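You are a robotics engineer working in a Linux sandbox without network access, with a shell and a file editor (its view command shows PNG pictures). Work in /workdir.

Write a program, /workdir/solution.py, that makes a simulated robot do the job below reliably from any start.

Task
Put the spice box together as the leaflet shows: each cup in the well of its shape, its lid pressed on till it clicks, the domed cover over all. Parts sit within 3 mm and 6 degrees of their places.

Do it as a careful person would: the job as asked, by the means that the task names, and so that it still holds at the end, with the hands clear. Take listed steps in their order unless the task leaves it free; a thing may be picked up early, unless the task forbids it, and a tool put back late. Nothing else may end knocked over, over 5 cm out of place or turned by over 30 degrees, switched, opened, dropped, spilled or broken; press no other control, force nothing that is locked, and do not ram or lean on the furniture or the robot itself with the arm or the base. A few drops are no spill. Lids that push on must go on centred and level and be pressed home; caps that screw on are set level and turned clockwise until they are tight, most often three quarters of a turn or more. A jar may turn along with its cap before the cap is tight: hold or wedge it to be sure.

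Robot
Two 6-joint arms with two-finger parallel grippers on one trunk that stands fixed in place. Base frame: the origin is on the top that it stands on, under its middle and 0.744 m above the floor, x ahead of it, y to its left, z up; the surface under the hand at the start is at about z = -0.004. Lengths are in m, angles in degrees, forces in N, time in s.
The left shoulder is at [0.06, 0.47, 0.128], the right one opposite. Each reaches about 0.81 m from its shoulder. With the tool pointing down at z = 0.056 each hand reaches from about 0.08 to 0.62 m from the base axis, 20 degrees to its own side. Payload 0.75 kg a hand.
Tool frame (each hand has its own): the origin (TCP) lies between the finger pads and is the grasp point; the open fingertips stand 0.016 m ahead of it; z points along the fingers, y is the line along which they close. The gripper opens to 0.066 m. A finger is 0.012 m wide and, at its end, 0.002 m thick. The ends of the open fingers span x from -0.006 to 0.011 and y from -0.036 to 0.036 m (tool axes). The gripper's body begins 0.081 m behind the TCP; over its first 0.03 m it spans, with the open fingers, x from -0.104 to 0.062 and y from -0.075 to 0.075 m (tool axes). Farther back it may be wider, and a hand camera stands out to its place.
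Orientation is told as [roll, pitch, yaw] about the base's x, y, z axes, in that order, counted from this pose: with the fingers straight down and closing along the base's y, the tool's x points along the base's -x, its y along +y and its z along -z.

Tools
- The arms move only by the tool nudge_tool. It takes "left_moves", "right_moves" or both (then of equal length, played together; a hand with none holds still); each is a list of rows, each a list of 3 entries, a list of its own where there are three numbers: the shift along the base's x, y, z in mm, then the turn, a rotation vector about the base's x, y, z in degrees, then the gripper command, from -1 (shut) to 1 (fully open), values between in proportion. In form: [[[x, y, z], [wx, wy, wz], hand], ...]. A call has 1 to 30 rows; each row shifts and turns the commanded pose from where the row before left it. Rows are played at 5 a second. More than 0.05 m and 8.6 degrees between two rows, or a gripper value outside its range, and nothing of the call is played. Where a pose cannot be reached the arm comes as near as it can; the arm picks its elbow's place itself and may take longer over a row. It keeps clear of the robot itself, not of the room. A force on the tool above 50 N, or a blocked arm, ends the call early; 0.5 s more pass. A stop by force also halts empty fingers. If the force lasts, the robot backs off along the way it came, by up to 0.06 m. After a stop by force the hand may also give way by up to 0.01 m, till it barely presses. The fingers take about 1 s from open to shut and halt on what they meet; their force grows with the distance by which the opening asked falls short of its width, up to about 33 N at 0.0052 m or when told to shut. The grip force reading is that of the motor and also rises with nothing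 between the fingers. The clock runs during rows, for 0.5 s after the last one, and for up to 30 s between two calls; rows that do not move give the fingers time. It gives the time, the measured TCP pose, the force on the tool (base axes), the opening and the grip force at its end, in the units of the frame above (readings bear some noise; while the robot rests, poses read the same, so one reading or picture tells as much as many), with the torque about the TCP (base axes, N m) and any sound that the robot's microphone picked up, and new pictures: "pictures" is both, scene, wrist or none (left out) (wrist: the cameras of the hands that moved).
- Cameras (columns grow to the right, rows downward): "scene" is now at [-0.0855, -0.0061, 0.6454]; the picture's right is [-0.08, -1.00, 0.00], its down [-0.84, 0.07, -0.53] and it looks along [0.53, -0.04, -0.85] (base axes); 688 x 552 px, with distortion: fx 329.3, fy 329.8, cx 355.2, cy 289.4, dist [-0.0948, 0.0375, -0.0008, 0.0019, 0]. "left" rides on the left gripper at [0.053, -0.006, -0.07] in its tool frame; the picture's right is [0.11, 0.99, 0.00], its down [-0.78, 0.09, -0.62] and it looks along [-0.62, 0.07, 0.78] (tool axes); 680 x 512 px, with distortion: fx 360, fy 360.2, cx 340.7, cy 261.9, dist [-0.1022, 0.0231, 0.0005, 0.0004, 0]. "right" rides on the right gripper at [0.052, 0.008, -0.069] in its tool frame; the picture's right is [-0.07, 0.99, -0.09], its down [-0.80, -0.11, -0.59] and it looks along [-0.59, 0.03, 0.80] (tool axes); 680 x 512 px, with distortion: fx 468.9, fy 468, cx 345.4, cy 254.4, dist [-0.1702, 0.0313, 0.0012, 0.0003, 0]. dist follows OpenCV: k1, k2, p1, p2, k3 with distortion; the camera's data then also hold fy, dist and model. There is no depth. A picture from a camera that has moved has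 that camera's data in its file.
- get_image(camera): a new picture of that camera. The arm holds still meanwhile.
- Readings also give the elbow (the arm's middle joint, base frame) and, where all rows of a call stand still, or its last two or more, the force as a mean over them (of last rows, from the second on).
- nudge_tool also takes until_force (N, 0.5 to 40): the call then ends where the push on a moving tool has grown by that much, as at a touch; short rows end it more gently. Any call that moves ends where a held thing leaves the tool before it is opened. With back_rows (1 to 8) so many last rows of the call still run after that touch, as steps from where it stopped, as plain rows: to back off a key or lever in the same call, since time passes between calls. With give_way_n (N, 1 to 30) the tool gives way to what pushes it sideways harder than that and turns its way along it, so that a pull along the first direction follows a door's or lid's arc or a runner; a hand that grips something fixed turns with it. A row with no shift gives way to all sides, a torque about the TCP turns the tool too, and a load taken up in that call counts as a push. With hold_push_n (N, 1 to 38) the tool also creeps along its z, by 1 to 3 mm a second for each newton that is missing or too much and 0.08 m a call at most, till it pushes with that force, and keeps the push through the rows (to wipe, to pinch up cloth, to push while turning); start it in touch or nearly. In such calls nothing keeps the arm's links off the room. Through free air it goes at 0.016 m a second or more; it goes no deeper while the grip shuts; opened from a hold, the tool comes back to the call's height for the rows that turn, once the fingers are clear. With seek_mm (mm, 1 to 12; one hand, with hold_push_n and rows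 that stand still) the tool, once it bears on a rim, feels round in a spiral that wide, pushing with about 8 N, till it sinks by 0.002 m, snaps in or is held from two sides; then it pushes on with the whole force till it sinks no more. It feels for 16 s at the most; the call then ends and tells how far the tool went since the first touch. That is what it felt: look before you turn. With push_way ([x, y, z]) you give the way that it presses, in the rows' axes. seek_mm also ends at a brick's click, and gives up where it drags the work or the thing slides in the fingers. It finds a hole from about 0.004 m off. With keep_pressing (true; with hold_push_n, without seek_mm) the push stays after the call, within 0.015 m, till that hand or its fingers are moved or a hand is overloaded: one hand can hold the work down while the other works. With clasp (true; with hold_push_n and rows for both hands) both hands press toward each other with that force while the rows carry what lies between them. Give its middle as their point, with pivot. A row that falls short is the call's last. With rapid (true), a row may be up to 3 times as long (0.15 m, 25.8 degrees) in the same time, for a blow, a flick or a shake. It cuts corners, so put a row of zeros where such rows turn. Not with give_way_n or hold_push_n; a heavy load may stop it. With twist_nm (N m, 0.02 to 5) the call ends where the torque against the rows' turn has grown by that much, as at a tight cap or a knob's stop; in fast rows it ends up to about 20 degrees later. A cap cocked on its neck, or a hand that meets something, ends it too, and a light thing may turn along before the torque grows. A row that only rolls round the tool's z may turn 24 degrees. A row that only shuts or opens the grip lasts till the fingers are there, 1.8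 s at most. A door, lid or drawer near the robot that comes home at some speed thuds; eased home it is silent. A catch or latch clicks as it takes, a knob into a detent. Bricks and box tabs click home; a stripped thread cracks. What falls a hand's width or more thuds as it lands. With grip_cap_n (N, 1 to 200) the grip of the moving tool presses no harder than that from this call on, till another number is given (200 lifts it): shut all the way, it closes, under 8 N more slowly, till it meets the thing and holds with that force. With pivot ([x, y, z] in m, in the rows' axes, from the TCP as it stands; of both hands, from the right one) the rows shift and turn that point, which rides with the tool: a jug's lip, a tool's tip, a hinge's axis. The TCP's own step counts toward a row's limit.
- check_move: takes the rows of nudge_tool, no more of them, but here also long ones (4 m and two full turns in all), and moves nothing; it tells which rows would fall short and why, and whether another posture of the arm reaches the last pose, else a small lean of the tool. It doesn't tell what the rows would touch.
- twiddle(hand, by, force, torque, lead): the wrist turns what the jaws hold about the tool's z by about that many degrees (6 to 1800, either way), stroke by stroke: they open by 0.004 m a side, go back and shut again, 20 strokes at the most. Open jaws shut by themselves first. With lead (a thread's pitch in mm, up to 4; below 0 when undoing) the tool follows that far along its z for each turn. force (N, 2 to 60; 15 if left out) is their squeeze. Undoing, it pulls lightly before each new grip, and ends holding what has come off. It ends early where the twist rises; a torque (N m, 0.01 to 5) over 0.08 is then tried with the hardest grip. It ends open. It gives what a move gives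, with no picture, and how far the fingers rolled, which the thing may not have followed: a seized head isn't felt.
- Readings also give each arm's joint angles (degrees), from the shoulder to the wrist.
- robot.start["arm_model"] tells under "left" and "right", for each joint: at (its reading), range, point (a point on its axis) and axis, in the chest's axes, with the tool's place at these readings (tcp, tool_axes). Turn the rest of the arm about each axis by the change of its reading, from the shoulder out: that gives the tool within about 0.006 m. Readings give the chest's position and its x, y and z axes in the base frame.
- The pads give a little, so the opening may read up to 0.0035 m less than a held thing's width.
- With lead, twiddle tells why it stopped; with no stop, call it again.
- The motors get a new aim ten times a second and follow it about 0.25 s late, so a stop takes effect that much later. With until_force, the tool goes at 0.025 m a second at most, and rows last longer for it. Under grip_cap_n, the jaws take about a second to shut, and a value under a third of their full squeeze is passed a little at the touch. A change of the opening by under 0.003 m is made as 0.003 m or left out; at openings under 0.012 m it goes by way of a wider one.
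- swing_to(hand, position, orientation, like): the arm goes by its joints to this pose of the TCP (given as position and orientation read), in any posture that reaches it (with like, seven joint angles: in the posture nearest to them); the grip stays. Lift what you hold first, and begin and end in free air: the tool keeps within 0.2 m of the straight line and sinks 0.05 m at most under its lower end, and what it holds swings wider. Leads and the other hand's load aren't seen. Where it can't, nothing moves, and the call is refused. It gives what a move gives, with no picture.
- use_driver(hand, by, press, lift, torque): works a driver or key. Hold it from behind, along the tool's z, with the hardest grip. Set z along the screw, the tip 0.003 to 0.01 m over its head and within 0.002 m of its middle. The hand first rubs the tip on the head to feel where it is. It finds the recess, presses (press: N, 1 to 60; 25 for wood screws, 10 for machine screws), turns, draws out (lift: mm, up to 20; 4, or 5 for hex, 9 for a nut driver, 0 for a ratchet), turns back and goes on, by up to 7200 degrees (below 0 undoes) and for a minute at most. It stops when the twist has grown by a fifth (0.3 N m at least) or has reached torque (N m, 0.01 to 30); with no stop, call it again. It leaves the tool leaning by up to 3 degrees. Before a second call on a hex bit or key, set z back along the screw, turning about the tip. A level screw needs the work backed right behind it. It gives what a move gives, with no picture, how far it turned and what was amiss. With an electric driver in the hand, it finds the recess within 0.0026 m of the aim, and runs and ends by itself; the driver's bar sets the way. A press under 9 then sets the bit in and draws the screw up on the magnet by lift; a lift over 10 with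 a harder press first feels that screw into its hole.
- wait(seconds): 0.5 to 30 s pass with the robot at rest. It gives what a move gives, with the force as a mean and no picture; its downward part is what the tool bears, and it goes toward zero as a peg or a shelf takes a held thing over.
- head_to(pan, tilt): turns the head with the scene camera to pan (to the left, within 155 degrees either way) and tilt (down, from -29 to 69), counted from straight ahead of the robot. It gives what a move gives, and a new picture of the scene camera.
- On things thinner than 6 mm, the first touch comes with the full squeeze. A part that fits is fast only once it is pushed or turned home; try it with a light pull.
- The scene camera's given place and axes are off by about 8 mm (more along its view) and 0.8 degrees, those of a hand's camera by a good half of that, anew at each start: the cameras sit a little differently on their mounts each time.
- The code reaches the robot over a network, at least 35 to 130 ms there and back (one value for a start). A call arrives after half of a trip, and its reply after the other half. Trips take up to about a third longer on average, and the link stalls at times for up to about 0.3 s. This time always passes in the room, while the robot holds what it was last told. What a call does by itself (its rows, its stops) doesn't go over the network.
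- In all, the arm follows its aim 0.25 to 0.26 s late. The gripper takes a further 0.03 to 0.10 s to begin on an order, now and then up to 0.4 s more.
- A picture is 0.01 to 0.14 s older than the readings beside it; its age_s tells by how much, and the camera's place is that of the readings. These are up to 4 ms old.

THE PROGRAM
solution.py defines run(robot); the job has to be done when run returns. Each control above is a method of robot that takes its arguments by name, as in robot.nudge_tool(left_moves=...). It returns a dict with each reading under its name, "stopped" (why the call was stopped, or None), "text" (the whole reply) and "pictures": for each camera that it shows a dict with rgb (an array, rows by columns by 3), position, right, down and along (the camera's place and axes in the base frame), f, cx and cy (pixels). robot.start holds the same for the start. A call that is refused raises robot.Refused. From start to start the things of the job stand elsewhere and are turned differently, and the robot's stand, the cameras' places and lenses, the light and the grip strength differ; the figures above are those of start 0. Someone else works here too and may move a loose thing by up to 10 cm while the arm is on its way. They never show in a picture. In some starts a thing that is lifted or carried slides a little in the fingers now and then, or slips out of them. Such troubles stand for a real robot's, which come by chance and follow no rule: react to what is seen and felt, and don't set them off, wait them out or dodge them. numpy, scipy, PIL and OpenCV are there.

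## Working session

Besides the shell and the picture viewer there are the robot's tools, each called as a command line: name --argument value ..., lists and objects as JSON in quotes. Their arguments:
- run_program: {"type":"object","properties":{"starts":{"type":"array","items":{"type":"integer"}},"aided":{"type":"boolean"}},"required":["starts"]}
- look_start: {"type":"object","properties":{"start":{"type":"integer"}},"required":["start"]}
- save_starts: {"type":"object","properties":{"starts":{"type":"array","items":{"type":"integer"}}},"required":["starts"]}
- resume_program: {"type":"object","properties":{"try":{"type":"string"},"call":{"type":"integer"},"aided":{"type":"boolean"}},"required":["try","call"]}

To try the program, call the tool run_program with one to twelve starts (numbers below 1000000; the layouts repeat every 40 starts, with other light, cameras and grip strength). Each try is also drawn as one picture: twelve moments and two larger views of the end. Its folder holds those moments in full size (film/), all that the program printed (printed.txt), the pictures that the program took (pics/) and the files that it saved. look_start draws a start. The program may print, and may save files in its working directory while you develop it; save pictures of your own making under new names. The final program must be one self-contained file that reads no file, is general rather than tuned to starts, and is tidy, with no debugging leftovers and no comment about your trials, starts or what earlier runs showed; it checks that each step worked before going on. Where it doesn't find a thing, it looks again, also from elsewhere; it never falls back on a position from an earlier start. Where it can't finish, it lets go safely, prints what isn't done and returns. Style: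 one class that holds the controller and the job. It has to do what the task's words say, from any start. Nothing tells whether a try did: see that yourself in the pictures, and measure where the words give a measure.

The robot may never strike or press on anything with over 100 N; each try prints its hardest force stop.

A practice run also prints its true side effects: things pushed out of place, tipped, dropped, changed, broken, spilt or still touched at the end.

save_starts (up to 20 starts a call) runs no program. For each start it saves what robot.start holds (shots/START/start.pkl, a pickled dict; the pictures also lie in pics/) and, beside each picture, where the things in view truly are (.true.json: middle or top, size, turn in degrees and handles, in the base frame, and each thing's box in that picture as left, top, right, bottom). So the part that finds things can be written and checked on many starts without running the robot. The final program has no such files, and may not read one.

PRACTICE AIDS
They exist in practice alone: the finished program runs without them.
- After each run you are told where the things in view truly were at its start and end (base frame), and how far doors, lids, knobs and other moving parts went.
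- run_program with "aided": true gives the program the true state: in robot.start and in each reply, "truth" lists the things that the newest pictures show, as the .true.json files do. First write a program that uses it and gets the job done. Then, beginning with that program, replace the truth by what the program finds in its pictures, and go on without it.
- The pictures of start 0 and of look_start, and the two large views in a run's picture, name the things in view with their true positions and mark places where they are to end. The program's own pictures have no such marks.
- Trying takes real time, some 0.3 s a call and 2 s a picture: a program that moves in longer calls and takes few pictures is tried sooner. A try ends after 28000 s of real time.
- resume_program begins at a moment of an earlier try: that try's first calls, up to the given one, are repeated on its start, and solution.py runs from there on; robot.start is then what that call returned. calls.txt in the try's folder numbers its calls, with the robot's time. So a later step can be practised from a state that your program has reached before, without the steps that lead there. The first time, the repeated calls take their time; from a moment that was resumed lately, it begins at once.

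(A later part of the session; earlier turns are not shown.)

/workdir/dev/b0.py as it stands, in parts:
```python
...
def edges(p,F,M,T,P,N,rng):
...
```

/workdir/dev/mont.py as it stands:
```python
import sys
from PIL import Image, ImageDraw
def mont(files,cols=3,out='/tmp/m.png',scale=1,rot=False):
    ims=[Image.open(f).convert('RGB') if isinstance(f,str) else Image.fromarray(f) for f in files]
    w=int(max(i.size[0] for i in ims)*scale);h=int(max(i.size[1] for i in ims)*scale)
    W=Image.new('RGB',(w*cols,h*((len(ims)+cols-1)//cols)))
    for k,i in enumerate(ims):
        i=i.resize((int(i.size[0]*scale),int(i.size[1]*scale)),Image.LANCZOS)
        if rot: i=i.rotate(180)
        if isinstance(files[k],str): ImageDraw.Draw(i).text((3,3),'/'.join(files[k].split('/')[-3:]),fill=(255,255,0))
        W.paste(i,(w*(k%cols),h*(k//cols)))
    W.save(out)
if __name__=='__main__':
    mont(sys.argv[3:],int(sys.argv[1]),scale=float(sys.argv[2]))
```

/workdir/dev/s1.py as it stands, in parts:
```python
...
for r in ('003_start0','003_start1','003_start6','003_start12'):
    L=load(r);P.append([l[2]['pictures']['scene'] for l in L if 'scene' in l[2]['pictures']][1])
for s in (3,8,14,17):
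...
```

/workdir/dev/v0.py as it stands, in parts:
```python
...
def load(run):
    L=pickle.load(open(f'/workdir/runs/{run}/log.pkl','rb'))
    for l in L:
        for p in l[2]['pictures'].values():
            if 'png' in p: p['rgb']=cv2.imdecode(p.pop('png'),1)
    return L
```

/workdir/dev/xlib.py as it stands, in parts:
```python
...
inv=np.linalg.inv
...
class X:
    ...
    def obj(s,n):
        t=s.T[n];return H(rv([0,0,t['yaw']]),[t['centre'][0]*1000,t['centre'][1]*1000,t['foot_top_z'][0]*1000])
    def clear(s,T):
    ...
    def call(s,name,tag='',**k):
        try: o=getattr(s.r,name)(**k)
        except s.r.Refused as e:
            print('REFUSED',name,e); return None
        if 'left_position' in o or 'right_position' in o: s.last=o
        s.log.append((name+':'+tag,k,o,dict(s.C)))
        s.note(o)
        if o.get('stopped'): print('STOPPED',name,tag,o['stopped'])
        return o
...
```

View /tmp/m.png

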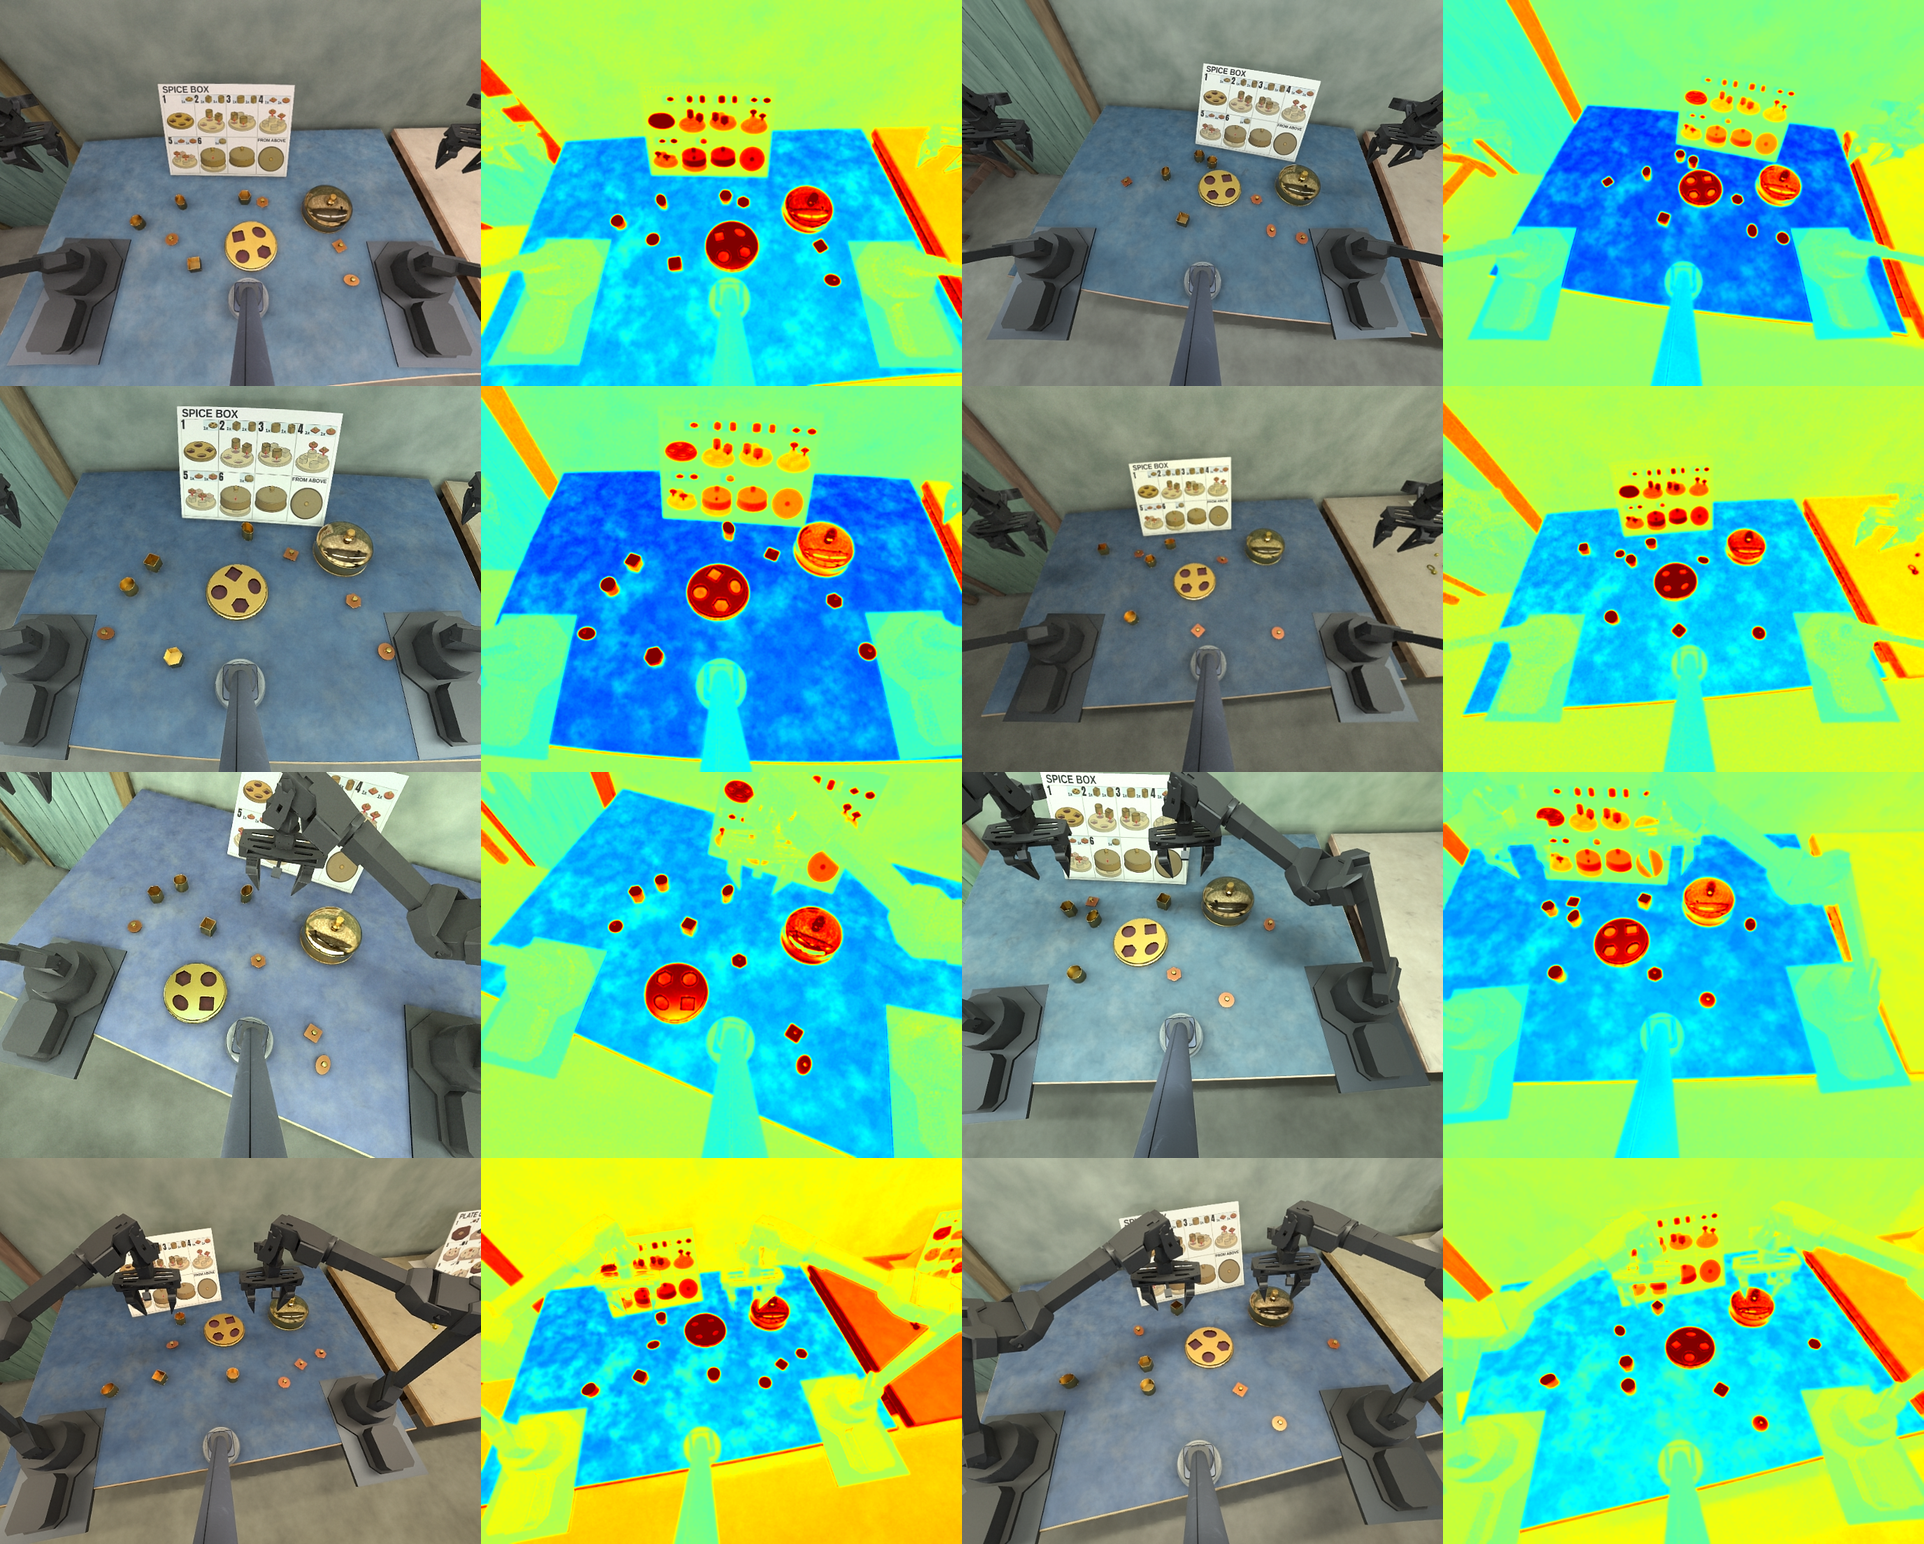

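```bash
mkdir -p /workdir/src; cd /workdir/src; cat > 1_head.py <<'E'
"""Put the spice box together: cups into their wells, lids pressed on, the cover over all.

Lengths are in mm and angles in degrees. A pose is a 4x4 matrix, in the robot's base frame
unless said otherwise. A part's own frame has its origin under its middle and z up.
"""
import itertools
import math
from types import SimpleNamespace

import cv2
import numpy as np
from numpy.linalg import inv, norm
from scipy.optimize import least_squares
from scipy.spatial import ConvexHull

# The arms: base yaw, shoulder, elbow, forearm roll, wrist pitch, wrist roll.
SHOULDERS = {"left": np.array([60., 470., 128.]), "right": np.array([60., -470., 128.])}
UPPER_ARM, FOREARM, HAND = 305.94, 300., 199.7
JOINT_MIN = np.array([-150., -70., 18., -110., 15., -168.])
JOINT_MAX = np.array([150., 78., 160., 110., 121., 168.])
FRICTION = np.array([.25, .8, .35, .1, .2, .3])  # how far a joint trails its command
DOWN = np.diag([-1., 1., -1., 1.])  # the tool with its fingers straight down
TIP = np.array([4., 0., 16.])  # between the fingertips, in the tool's frame
OPEN = 66.

# The parts at their usual size. A shape: half length, half width, corners, turn that repeats it.
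SHAPES = {"square": (17.2, 17.2, 4, 90), "round": (20.05, 20.05, 0, 15),
          "oval": (22.5, 15.75, 0, 180), "hexagonal": (18.6, 18.6, 6, 60)}
WELLS = {"square": (1, 1, 0), "round": (-1, 1, 0), "oval": (1, -1, 45), "hexagonal": (-1, -1, 0)}
WELL_PITCH, WELL_PLAY, WELL_FLOOR = 32.53, 1.07, 7.
HEIGHTS = {"base": 16., "cup": 34.3, "lid": 19.9, "cover": 97.}
WALL, PLUG, PLATE = 1.2, 4., 6.
BASE_PROFILE = [(78., 0.), (80., 3.), (80., 6.), (78., 8.)]
PLATE_PROFILE = [(73., 8.), (73., 16.)]
DOME_PROFILE = [(78.5, 0.), (78.5, 48.), (70., 56.), (50., 64.), (25., 69.)]
COVER_KNOB = [(9., 76.), (11.3, 84.), (11.3, 91.), (8.5, 97.)]
LID_KNOB = [(5., 9.), (6.3, 12.), (6.3, 17.), (4.8, 19.9)]


class Trouble(Exception):
    """A step did not work out and has to be looked at again."""


def pose(shift=(0, 0, 0), turn=(0, 0, 0)):
    result = np.eye(4)
    result[:3, :3] = cv2.Rodrigues(np.radians(np.array(turn, float)))[0]
    result[:3, 3] = shift
    return result


def turn_of(frame):
    return np.degrees(cv2.Rodrigues(frame[:3, :3].copy())[0].ravel())


def yaw_of(frame):
    return math.degrees(math.atan2(frame[1, 0], frame[0, 0]))


def tilt_of(frame):
    return math.degrees(math.acos(np.clip(frame[2, 2], -1, 1)))


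def apply(frame, points):
    return points @ frame[:3, :3].T + frame[:3, 3]


def raised(frame, height):
    return pose((0, 0, height)) @ frame


def between(start, end, share):
    result = pose(turn=turn_of(end @ inv(start)) * share) @ start
    result[:3, 3] = start[:3, 3] + (end[:3, 3] - start[:3, 3]) * share
    return result


def unit(vectors):
    return vectors / np.maximum(norm(vectors, axis=-1, keepdims=True), 1e-9)


def link_frames(side, joints):
    """The frames at the six joints and, last, the tool's."""
    frames = [pose(SHOULDERS[side], (0, 0, joints[0]))]
    for length, axis, angle in zip((0, UPPER_ARM, FOREARM, 0, 0), (1, 1, 2, 1, 2), joints[1:]):
        frames.append(frames[-1] @ pose((0, 0, length), np.eye(3)[axis] * angle))
    return frames + [frames[-1] @ pose((0, 0, HAND))]


def forward(side, joints):
    return link_frames(side, joints)[-1]


def inverse(side, tool):
    """Joint angles for a tool pose; out of reach, the elbow comes out straight."""
    x, y, z = tool[:3, 3] - HAND * tool[:3, 2] - SHOULDERS[side]
    cosine = (x * x + y * y + z * z - UPPER_ARM ** 2 - FOREARM ** 2) / (2 * UPPER_ARM * FOREARM)
    elbow = math.acos(max(-1., min(1., cosine)))
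    lean = math.atan2(FOREARM * math.sin(elbow), UPPER_ARM + FOREARM * math.cos(elbow))
    arm = np.degrees([math.atan2(y, x), math.atan2(math.hypot(x, y), z) - lean, elbow])
    wrist = (pose(turn=(0, 0, arm[0])) @ pose(turn=(0, arm[1] + arm[2], 0))).T @ tool
    rolls = np.degrees([math.atan2(wrist[1, 2], wrist[0, 2]), math.atan2(wrist[2, 1], -wrist[2, 0])])
    return np.array([*arm, rolls[0], tilt_of(wrist), rolls[1]])


def ring(radius, height, width=None, corners=0):
    """Points round a circle, an ellipse, or a regular polygon with a flat toward y."""
    angle = np.arange(48) * np.pi / 24
    reach = 1.
    if corners:
        half = np.pi / corners
        reach = 1 / np.cos((angle - np.pi / 2 + half) % (2 * half) - half)
    return np.c_[radius * reach * np.cos(angle), (width or radius) * reach * np.sin(angle),
                 np.full(48, height)]


def outline(shape, height, grow=0.):
    length, width, corners, _ = SHAPES[shape]
    return ring(length + grow, height, width + grow, corners)


def solid(*point_sets):
    """The convex body round some points: its corners and the planes of its faces."""
    hull = ConvexHull(np.vstack(point_sets))
    return SimpleNamespace(points=hull.points[hull.vertices],
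                           planes=np.unique(hull.equations.round(4), axis=0))


def turned(profile):
    return solid(*(ring(*step) for step in profile))


def well_pose(shape, scale=1.):
    x, y, yaw = WELLS[shape]
    return pose(np.array([x * WELL_PITCH, y * WELL_PITCH, WELL_FLOOR]) * scale, (0, 0, yaw))


def make_part(kind, shape=None):
    """A part's model: convex solids, and loops of edges with a flag for 'darker inside'."""
    top = HEIGHTS[kind]
    if kind == "base":
        solids = [turned(BASE_PROFILE), turned(PLATE_PROFILE)]
        loops = [(apply(well_pose(well), outline(well, top - WELL_FLOOR, WELL_PLAY)), True)
                 for well in WELLS]
    elif kind == "cup":
        solids = [solid(outline(shape, 0), outline(shape, top))]
        loops = [(outline(shape, top), False), (outline(shape, top, -WALL), True)]
    elif kind == "lid":
        solids = [solid(outline(shape, PLUG), outline(shape, PLATE)), turned(LID_KNOB)]
        loops = [(ring(*LID_KNOB[-1])[::2], False)]
    else:
        solids = [turned(DOME_PROFILE), turned(COVER_KNOB)]
        loops = [(ring(*COVER_KNOB[-1]), False)]
    return SimpleNamespace(name=f"{shape} {kind}" if shape else kind, kind=kind, shape=shape,
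                           solids=solids, loops=loops, pose=None, seated=False)


FINGER = solid([(x, y, 16) for x in (-1, 9.5) for y in (0, 2.5)],
               [(x, y, -42) for x in (-16, 20) for y in (0, 26)],
               [(x, y, -62) for x in (-22, 24) for y in (0, 36)])


def to_pixels(view, points):
    local = apply(inv(view.pose), points)
    depth = np.maximum(local[..., 2], 1.)
    x, y = local[..., 0] / depth, local[..., 1] / depth
    square = np.minimum(x * x + y * y, 3.)
    k1, k2, p1, p2, k3 = view.distortion
    radial = 1 + square * (k1 + square * (k2 + square * k3))
    bent = [x * radial + 2 * p1 * x * y + p2 * (square + 2 * x * x),
            y * radial + 2 * p2 * x * y + p1 * (square + 2 * y * y)]
    return np.stack(bent, -1) * view.focal + view.centre


def to_plane(view, pixels, offset, normal=(0, 0, 1)):
    """Where the rays through some pixels meet the plane normal . x = offset."""
    bent = ((np.asarray(pixels, float) - view.centre) / view.focal).reshape(-1, 1, 2)
    flat = cv2.undistortPoints(bent, np.eye(3), view.distortion)[:, 0]
    rays = np.c_[flat, np.ones(len(flat))] @ view.pose[:3, :3].T
    eye = view.pose[:3, 3]
    return eye + rays * ((offset - eye @ normal) / (rays @ normal))[:, None]


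def sample(image, pixels):
    return cv2.remap(image, pixels.astype(np.float32), None, cv2.INTER_LINEAR)


def hidden(points, eye, planes, grow):
    """Which points a convex solid, grown a little, hides from the eye (all in its frame)."""
    outside = points @ planes[:, :3].T + planes[:, 3] - grow
    slope = (eye - points) @ planes[:, :3].T + 1e-9
    crossing = -outside / slope
    enter = np.where(slope < 0, crossing, 0).max(1)
    leave = np.where(slope > 0, crossing, 1).min(1)
    return np.maximum(enter, 0) < np.minimum(leave, 1)


def silhouette(points, pixels, spacing):
    """Evenly spaced points, with their tangents, on the outline of a convex solid."""
    corners = points[cv2.convexHull(pixels.astype(np.float32), returnPoints=False).ravel()]
    sides = np.roll(corners, -1, 0) - corners
    begins = np.r_[0, np.cumsum(norm(sides, axis=1))]
    along = np.arange(spacing / 2, begins[-1], spacing)
    index = np.searchsorted(begins, along) - 1
    tangents = unit(sides[index])
    return corners[index] + tangents * (along - begins[index])[:, None], tangents


E
cat > 2_init.py <<'E'
class SpiceBoxJob:
    """The controller and the job."""

    def __init__(self, robot):
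        self.robot = robot
        self.reading = robot.start
        self.scale, self.table = 1., -4.
        self.head_error = np.eye(4)
        self.base, self.cover = make_part("base"), make_part("cover")
        self.cups = {shape: make_part("cup", shape) for shape in SHAPES}
        self.lids = {shape: make_part("lid", shape) for shape in SHAPES}
        self.parts = [self.base, *self.cups.values(), *self.lids.values(), self.cover]
        self.arms = []
        for side in SHOULDERS:
            arm = SimpleNamespace(side=side, offsets=np.zeros(6), mount_error=np.eye(4), grip=1.,
                                  held=None, in_hand=None, command=None, bias=np.zeros(6))
            camera = self.camera_pose(robot.start["pictures"][side])
            arm.mount = inv(self.read_pose(arm)) @ camera
            self.arms.append(arm)

    # ---- Readings

    def read_pose(self, arm):
        roll, pitch, yaw = self.reading[arm.side + "_orientation"]
        place = np.array(self.reading[arm.side + "_position"]) * 1000
        return pose(place, (0, 0, yaw)) @ pose(turn=(0, pitch, 0)) @ pose(turn=(roll, 0, 0)) @ DOWN

    def joints(self, arm):
        """The true joint angles: those read, corrected by the calibration."""
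        return inverse(arm.side, self.read_pose(arm)) + arm.offsets

    def tool(self, arm):
        return forward(arm.side, self.joints(arm))

    def opening(self, arm):
        return self.reading[arm.side + "_grip_width"] * 1000

    @staticmethod
    def camera_pose(picture):
        left, _, right = np.linalg.svd(np.array([picture[k] for k in ("right", "down", "along")]).T)
        result = pose(np.array(picture["position"]) * 1000)
        result[:3, :3] = left @ right
        return result

E
cat > 5_see.py <<'E'
    # ---- Seeing

    def picture(self, arm=None):
        """A new picture of an arm's camera, or of the scene camera."""
        name = arm.side if arm else "scene"
        data = self.robot.get_image(camera=name)["pictures"][name]
        view = SimpleNamespace(
            arm=arm, told=self.camera_pose(data), distortion=np.array(data["dist"], float),
            focal=np.array([data["f"], data["fy"]]), centre=np.array([data["cx"], data["cy"]]),
            image=cv2.GaussianBlur(data["rgb"].astype(np.float32), (0, 0), .7),
            joints=inverse(arm.side, self.read_pose(arm)) if arm else None)
        if arm:
            view.told = inv(self.read_pose(arm)) @ view.told
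        self.place_camera(view)
        return view

    def place_camera(self, view):
        arm = view.arm
        if arm:
            view.pose = forward(arm.side, view.joints + arm.offsets) @ view.told @ arm.mount_error
        else:
            view.pose = view.told @ self.head_error

    def screens(self, view, part, frame):
        """The solids that may hide a part which lies at frame: (pose, scale, solid) each."""
        found = []
        if view.arm:
            for sign in (1, -1):
                finger = pose((0, sign * self.opening(view.arm) / 2, 0)) @ np.diag([1, sign, 1, 1])
                found.append((self.tool(view.arm) @ finger, 1., FINGER))
        for other in self.parts:
            if other is not part and other.pose is not None:
                rides = other.seated and (part is self.base or part.seated)
                place = frame @ inv(part.pose) @ other.pose if rides else other.pose
                if norm(place[:2, 3] - frame[:2, 3]) < 200:
                    found += [(place, self.scale, body) for body in other.solids]
        return found

    def model_edges(self, view, part, frame):
        """The edge points of a part that a view shows: points, tangents, 'darker inside'."""
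        size = np.diag([self.scale] * 3 + [1])
        pieces = []
        for body in part.solids[:1 if part is self.base else 2]:
            spacing = 1. + np.ptp(body.points[:, 0]) / 40
            pieces.append((*silhouette(body.points, to_pixels(view, apply(frame @ size, body.points)),
                                       spacing), False))
        for loop, darker in part.loops:
            ahead = np.roll(loop, -1, 0)
            pieces.append(((loop + ahead) / 2, unit(ahead - loop), darker))
        points, tangents = (np.vstack([piece[k] for piece in pieces]) for k in (0, 1))
        darker = np.concatenate([np.full(len(piece[0]), piece[2]) for piece in pieces])
        world, eye = apply(frame @ size, points), view.pose[:3, 3]
        pixels = to_pixels(view, world)
        shown = ((pixels > 4) & (pixels < np.array(view.image.shape[1::-1]) - 5)).all(1)
        for body in part.solids:
            shown &= ~hidden(points, apply(inv(frame @ size), eye), body.planes, -.3)
        for place, scale, body in self.screens(view, part, frame):
            back = inv(place)
            shown &= ~hidden(apply(back, world) / scale, apply(back, eye) / scale, body.planes, .8)
        return points[shown], tangents[shown], darker[shown]

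    def project_edges(self, view, frame, points, tangents):
        """The pixels of edge points, and the normals there (outward for a loop seen from above)."""
        pixels = to_pixels(view, apply(frame, points * self.scale))
        along = unit(to_pixels(view, apply(frame, (points + .1 * tangents) * self.scale)) - pixels)
        return pixels, np.c_[-along[:, 1], along[:, 0]]

    @staticmethod
    def nearest_edges(view, pixels, normals, darker, reach):
        """How far along each normal the likeliest edge lies, and whether there is one."""
        steps = np.arange(-2.5 * reach - 2.5, 2.5 * reach + 2.6, .5)
        line = pixels[:, None] + steps[:, None] * normals[:, None]
        aside = np.c_[normals[:, 1], -normals[:, 0]][:, None]
        colour = sum(sample(view.image, line + k * aside) for k in (-1.5, 0, 1.5)) / 3
        change = (colour[:, 4:] - colour[:, :-4]) / (colour[:, 2:-2].mean(2, keepdims=True) + 100)
        strength = np.where(darker[:, None], 1.5 * change[..., 1], norm(change, axis=2))
        before, here, after = strength[:, :-2], strength[:, 1:-1], strength[:, 2:]
        steps = steps[3:-3]
        peak = (here > before) & (here >= after) & (here > .045)
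        merit = peak * np.minimum(here, .3) * np.exp(-.5 * (steps / (reach + .5)) ** 2)
        best = np.arange(len(pixels)), merit.argmax(1)
        bend = np.minimum(before[best] - 2 * here[best] + after[best], -1e-6)
        fine = np.clip(.25 * (before[best] - after[best]) / bend, -.5, .5)
        return steps[best[1]] + fine, merit[best] > 0

    def fit(self, view, part, guess, spread, reach=5.):
        """Pull a part's model onto a picture's edges. spread: the guess's doubt in its own axes.

        The result's quality is the share of the model's visible edges that the picture has.
        """
        middle = pose((0, 0, HEIGHTS[part.kind] * .8))

        def moved(change):
            return guess @ middle @ pose(change[:3], change[3:]) @ inv(middle)

        change, prior = np.zeros(6), np.diag(1 / np.array(spread, float) ** 2)
        for width in np.r_[np.geomspace(reach, 1., 7), 1., 1.]:
            frame = moved(change)
            points, tangents, darker = self.model_edges(view, part, frame)
            if len(points) < 12:
                return SimpleNamespace(part=part, pose=guess, quality=0., count=0)
            pixels, normals = self.project_edges(view, frame, points, tangents)
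            miss, found = self.nearest_edges(view, pixels, normals, darker, width)
            slopes = np.array([
                ((to_pixels(view, apply(moved(change + step), points * self.scale)) - pixels)
                 * normals).sum(1) for step in np.eye(6) * .01]) / .01
            update = np.zeros(6)
            for _ in range(3):
                weighted = slopes * found / (width ** 2 + 2 * (miss - update @ slopes) ** 2)
                update = np.linalg.solve(weighted @ slopes.T + prior, weighted @ miss - prior @ change)
            change += update
        good = found & (abs(miss - update @ slopes) < 1.3)
        return SimpleNamespace(part=part, view=view, pose=moved(change), quality=good.mean(),
                               count=good.sum(), points=points[good], normals=normals[good],
                               pixels=(pixels + miss[:, None] * normals)[good])

    def search(self, view, part, guess, radius, swing=0.):
        """The best match of a part's edges among shifts and turns in the plane it stands on."""
        step = 2. if part.shape else 3.
        zoom = view.focal[0] / norm(guess[:3, 3] - view.pose[:3, 3])
        dx, dy = (cv2.Sobel(view.image, -1, *order, scale=.25)
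                  / (view.image.mean(2, keepdims=True) + 100) for order in ((1, 0), (0, 1)))
        energy = (dx * dx + dy * dy).sum(2, keepdims=True) + .1 ** 2
        field = np.dstack([(dx * dx - dy * dy).sum(2), 2 * (dx * dy).sum(2)]) / energy
        field = cv2.GaussianBlur(field, (0, 0), max(.7, .6 * step * zoom))
        line = np.arange(-(radius // step), radius // step + 1) * step
        shifts = np.array([(x, y, 0) for x in line for y in line if math.hypot(x, y) <= radius])
        turns = np.linspace(-swing, swing, 1 + 2 * int(swing / (6 if part.shape else 3)))
        best, best_score = guess, -1.
        for angle in turns if len(turns) > 1 else [0]:
            frame = guess @ pose(turn=(0, 0, angle))
            points, tangents, _ = self.model_edges(view, part, frame)
            if len(points) < 12:
                continue
            x, y = self.project_edges(view, frame, points, tangents)[1].T
            pixels = to_pixels(view, apply(frame, points * self.scale + shifts[:, None]))
            scores = (sample(field, pixels) * np.c_[x * x - y * y, 2 * x * y]).sum(2).mean(1)
            if scores.max() > best_score:
                best, best_score = frame @ pose(shifts[scores.argmax()]), scores.max()
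        return best

    def adjust(self, groups):
        """Calibrate joints, cameras, the parts' size and the table's height on views of the base.

        Within each group of fits the base stood still. Returns each fit's error in pixels.
        """
        spread = np.r_[np.tile([1.5, 1., 1., 3., 3., 3., 6., 6., 6., .5, .5, .5], 2),
                       8., 8., 12., .8, .8, .8, .04, 8.]

        def misses(values):
            known = values[:32] * spread
            for arm, own in zip(self.arms, known[:24].reshape(2, 12)):
                arm.offsets, arm.mount_error = own[:6], pose(own[6:9], own[9:])
            self.head_error = pose(known[24:27], known[27:30])
            self.scale, self.table = 1 + known[30], known[31] - 4
            found = []
            for group, (x, y, yaw) in zip(groups, values[32:].reshape(-1, 3)):
                self.base.pose = pose((x, y, self.table), (0, 0, yaw))
                for fit in group:
                    self.place_camera(fit.view)
                    pixels = to_pixels(fit.view, apply(self.base.pose, fit.points * self.scale))
                    found.append(((pixels - fit.pixels) * fit.normals).sum(1))
            return found

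        first = [(*group[0].pose[:2, 3], yaw_of(group[0].pose)) for group in groups]
        solved = least_squares(lambda values: np.r_[np.concatenate(misses(values)) / 4, values[:32]],
                               np.r_[np.zeros(32), np.ravel(first)], max_nfev=12)
        return [np.sqrt(np.mean(miss ** 2)) for miss in misses(solved.x)]

E
cat > /workdir/dev/off.py <<'E'
"""offline helpers"""
import glob,sys,pickle,time
src=''.join(open(f).read() for f in sorted(glob.glob('/workdir/src/[0-8]_*.py')))
open('/tmp/sol_off.py','w').write(src);exec(compile(src,'/tmp/sol_off.py','exec'))
from mont import mont
np.set_printoptions(suppress=True,linewidth=200,precision=2)
def load(run):
    L=pickle.load(open(f'/workdir/runs/{run}/log.pkl','rb'))
    for l in L:
        for p in l[2]['pictures'].values():
            if 'png' in p: p['rgb']=cv2.imdecode(p.pop('png'),1)
    return L
class Fake:
    def __init__(s,start): s.start=start
    def get_image(s,camera): return s.o
def views(job,L):
    T={}
    for i,l in enumerate(L):
        o=l[2]
        for t in o.get('truth',[]): T[t['name']]=pose([t['centre'][0]*1000,t['centre'][1]*1000,t['foot_top_z'][0]*1000],[0,0,t['yaw']])
        if 'left_position' in o: job.reading=o
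        if l[0].startswith('start'): continue
        for c in o['pictures']:
            job.robot.o=o
            yield i,l[0],job.picture({'left':job.arms[0],'right':job.arms[1],'scene':None}[c]),T
def overlay(job,view,fits,crop=None,zoom=3,rot=False):
    im=np.clip(view.image,0,255).astype(np.uint8)
    E=[]
    for part,frame in fits:
        P,Tn,D=job.model_edges(view,part,frame)
        if len(P)==0: continue
        u,n=job.project_edges(view,frame,P,Tn);m,f=job.nearest_edges(view,u,n,D,1.);E+=[(a,bool(b)) for a,b in zip(u,f&(abs(m)<1.3))]
    U=np.array([e[0] for e in E]) if E else np.array([[0,0],[680,512.]])
    c=(U.min(0)+U.max(0))/2;h=np.ptp(U,axis=0).max()/2*1.15+8;S=crop or 460;z=S/2/h
    im=cv2.warpAffine(im,np.array([[z,0,S/2-z*c[0]],[0,z,S/2-z*c[1]]]),(S,S),flags=cv2.INTER_CUBIC)
    for u,g in E: cv2.circle(im,tuple(np.round(((u-c)*z+S/2)*16).astype(int)),20,(0,255,0) if g else (255,0,255),-1,cv2.LINE_AA,4)
    return im[::-1,::-1].copy() if rot else im
def label(im,t): cv2.putText(im,t,(3,14),0,.45,(0,0,0),3);cv2.putText(im,t,(3,14),0,.45,(255,255,0),1);return im
E
cat > /workdir/dev/c1.py <<'E'
from off import *
ims=[];cal={}
for s in (0,1,6,12):
    L=load(f'003_start{s}');job=SpiceBoxJob(Fake(L[0][2]));F=[];t0=time.time()
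    for i,tag,v,T in views(job,L):
        B=T['spice box base']
        g=job.search(v,job.base,B,40,6);f=job.fit(v,job.base,g,(20,20,15,6,6,6),10 if v.arm else 3);f.B=B.copy()
        F.append(f)
    print(s,'t',(time.time()-t0)/len(F),' '.join('%s%.2f/%d'%(f.view.arm.side[0] if f.view.arm else 's',f.quality,f.count) for f in F))
    for f in sorted(F,key=lambda f:f.quality)[:3]+F[5:6]: ims.append(label(overlay(job,f.view,[(job.base,f.pose)]),'%.2f'%f.quality))
    G={}
    for f in F:
        if f.quality>.5 and f.count>80: G.setdefault(tuple((f.B[:2,3]/3).round()),[]).append(f)
    t0=time.time();e=job.adjust(list(G.values()));print(len(G),np.array(e),time.time()-t0)
    for a in job.arms: print(a.offsets,a.mount_error[:3,3],turn_of(a.mount_error))
    print(job.scale,job.table,job.base.pose[:3,3],yaw_of(job.base.pose),B[:3,3],yaw_of(B))
    cal[s]=([(a.offsets,a.mount_error) for a in job.arms],job.head_error,job.scale,job.table)
pickle.dump(cal,open('cal2.pkl','wb'))
mont(ims,4)
E
cd /workdir/dev; python3 c1.py
```

```text
0 t 0.12782141847430534 s0.99/290 l0.76/157 l0.67/196 l0.65/164 l0.44/113 l0.75/178 l0.71/182 l0.72/176 l0.74/184 l0.74/198 l0.77/226 l0.75/173 l0.71/185 l0.38/90 l0.73/188 l0.57/141 l0.70/206 l0.72/191 l0.67/166 l0.64/156 l0.70/180 l0.69/174 l0.70/183 l0.63/152 l0.76/204 l0.74/189 r0.77/181 r0.78/194 r0.84/238 r0.81/208 r0.71/154 r0.75/182 r0.67/173 r0.82/193 r0.72/186 r0.68/170 r0.70/193 r0.81/203 r0.71/151 r0.77/188 r0.78/191 r0.90/255 r0.74/190 r0.77/178 r0.79/210 r0.73/163 r0.79/116 r0.86/222 r0.84/211 r0.77/212 r0.79/224 r0.78/202 r0.70/158
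1 [0.52 0.87 1.26 1.   1.04 0.99 0.88 1.35 0.96 0.66 1.05 0.88 1.02 0.97 0.71 1.21 0.93 0.87 1.03 0.91 0.98 1.02 0.82 0.83 0.99 0.88 0.91 0.88 1.02 1.03 1.79 1.05 1.22 1.38 1.01 0.93 0.99 0.86 0.87
 0.85 0.93 0.94 0.81 1.07 1.36 0.78 0.87 1.11 0.91 0.94 1.04] 1.2110328674316406
[ 1.44 -0.74  0.23 -2.57  0.29 -1.26] [ -2.32  -2.13 -11.92] [-0.35  0.12  0.05]
[ 0.55 -0.23 -0.03 -0.9  -1.68  0.69] [-3.94  4.02  1.86] [-0.46  0.17  0.1 ]
0.961203775116777 -3.907328036649789 [159.16  -7.3   -3.91] 12.753138339434788 [155.  -7.  -4.] 12.0
1 t 0.12042633418379159 s1.00/294 l0.70/179 l0.70/162 l0.69/135 l0.62/139 l0.69/168 l0.65/167 l0.70/169 l0.70/170 l0.72/186 l0.79/201 l0.71/118 l0.74/175 l0.74/177 l0.73/169 l0.71/110 l0.76/197 l0.67/139 l0.74/192 l0.65/175 l0.66/183 l0.73/184 l0.66/142 l0.71/182 l0.66/182 l0.65/145 l0.65/164 l0.72/182 r0.70/196 r0.85/213 r0.73/123 r0.74/172 r0.71/185 r0.79/189 r0.76/184 r0.81/207 r0.72/190 r0.71/209 r0.82/230 r0.82/225 r0.67/154 r0.69/163 r0.77/225 r0.76/219 r0.78/155 r0.74/177 r0.77/195 r0.84/223 r0.83/216 r0.78/200 r0.80/194 r0.78/210 r0.78/189 r0.80/197 r0.93/271 r0.80/197 r0.82/198 r0.76/214
1 [0.56 0.93 0.71 0.9  1.08 0.96 0.94 1.32 0.89 0.86 0.95 1.35 0.78 0.7  0.9  1.52 0.84 1.01 0.79 2.25 2.37 0.83 0.7  1.01 1.93 0.88 1.25 0.77 1.1  0.85 2.06 1.02 1.   1.09 0.85 0.86 0.98 1.33 1.05
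 1.05 1.28 1.16 1.   1.02 1.11 0.87 0.98 0.86 0.96 1.   0.94 1.   0.84 0.84 0.97 1.18 0.95 0.7 ] 1.3820843696594238
[-1.51  0.04  0.13  4.98  0.52 -1.74] [3.13 4.21 3.7 ] [0.24 0.51 0.26]
[-0.15 -0.03 -0.17  1.74  0.02 -4.8 ] [-2.22 -0.35  0.81] [-0.07  0.14 -0.1 ]
0.9901660576869064 -6.222034576876408 [328.47 -57.42  -6.22] -81.520676626084 [331. -61.  -6.] -82.0
6 t 0.12100501227797124 s1.00/294 l0.81/202 l0.73/188 l0.97/284 l0.85/249 l0.85/248 l0.79/202 l0.66/170 l0.79/206 l0.90/242 l0.93/248 l0.76/217 l0.83/211 l0.85/220 l0.76/192 l0.90/54 l0.78/193 l0.83/207 l0.71/180 l0.83/202 l0.88/256 l0.86/248 l0.80/166 l0.86/219 l0.81/198 l0.75/211 l0.70/175 l0.76/224 l0.93/273 r0.72/175 r0.72/155 r0.83/217 r0.87/224 r0.89/211 r0.87/233 r0.79/221 r0.72/134 r0.70/189 r0.81/209 r0.72/204 r0.81/236 r0.90/265 r0.94/276 r0.83/176 r0.73/178 r0.84/217 r0.89/135 r0.75/179 r0.83/211 r0.84/215 r0.66/190 r0.82/221 r0.76/195 r0.70/193 r0.75/185 r0.85/250 r0.81/210
1 [0.57 0.9  1.07 0.83 1.27 1.37 0.97 1.32 1.73 0.96 0.79 1.06 0.78 1.08 0.82 0.91 0.89 1.03 0.89 1.16 0.88 1.06 0.94 0.92 1.02 1.14 1.1  0.76 1.59 0.83 0.82 0.84 1.3  0.77 1.16 1.99 2.06 0.96 0.94
 1.22 0.86 0.93 1.23 1.21 0.82 1.64 1.43 0.97 0.83 2.02 0.91 0.9  2.29 1.35 0.98 0.73] 1.3462929725646973
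[ 1.34 -0.01  0.2  -2.56  0.09  0.91] [1.85 5.21 8.62] [0.4  0.09 0.03]
[ 0.82  0.45  0.09 -1.38 -2.33 -1.89] [3.21 5.52 8.57] [-0.03  0.25  0.  ]
0.9777961847132622 -3.4583202525045 [234.34   5.73  -3.46] -34.07459793098054 [232.   6.  -2.] -35.0
12 t 0.11534685775881907 s0.98/287 l0.78/198 l0.83/196 l0.95/268 l0.88/258 l0.90/263 l0.79/162 l0.74/164 l0.78/186 l0.82/208 l0.79/194 l0.80/187 l0.83/194 l0.73/159 l0.88/199 l0.79/189 l0.93/249 l0.81/228 l0.90/230 l0.87/213 l0.78/192 l0.84/202 l0.86/250 l0.82/203 l0.86/215 l0.71/174 l0.81/185 l0.94/265 l0.88/243 r0.80/176 r0.94/274 r0.82/235 r0.81/178 r0.74/140 r0.74/219 r0.83/214 r0.82/212 r0.82/211 r0.82/144 r0.84/229 r0.85/240 r0.85/223 r0.84/125 r0.81/220 r0.81/182 r0.73/206 r0.73/153 r0.90/255 r0.80/135 r0.84/248 r0.80/196 r0.75/184 r0.80/158 r0.79/197 r0.78/199 r0.80/204 r0.87/219 r0.90/257 r0.81/213 r0.83/203 r0.79/198
1 [0.63 1.   1.17 0.71 0.95 0.99 1.13 0.98 1.09 0.82 0.78 0.79 0.75 1.02 0.78 0.83 0.72 0.94 0.79 0.77 0.97 0.77 0.82 0.8  0.84 0.78 0.75 0.93 0.95 0.8  0.79 0.96 0.81 1.92 1.08 0.88 0.76 0.74 1.22
 0.79 0.99 0.84 1.19 1.02 1.02 0.86 1.49 0.88 1.5  1.   0.76 0.74 1.   1.25 0.8  0.79 0.9  0.87 0.93 0.71 0.77] 1.4866247177124023
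[ 0.9  -0.15  0.44 -0.68  1.97 -0.74] [-1.13 -0.33 -1.29] [ 0.52 -0.08 -0.08]
[ 0.84  0.21 -0.5  -0.73 -0.12  1.8 ] [-2.01  2.57 -5.06] [-0.2  -0.19 -0.07]
0.986546924443486 -1.7137540635034805 [295.2   52.54  -1.71] -82.39887018582289 [298.  51.  -2.] -83.0
```

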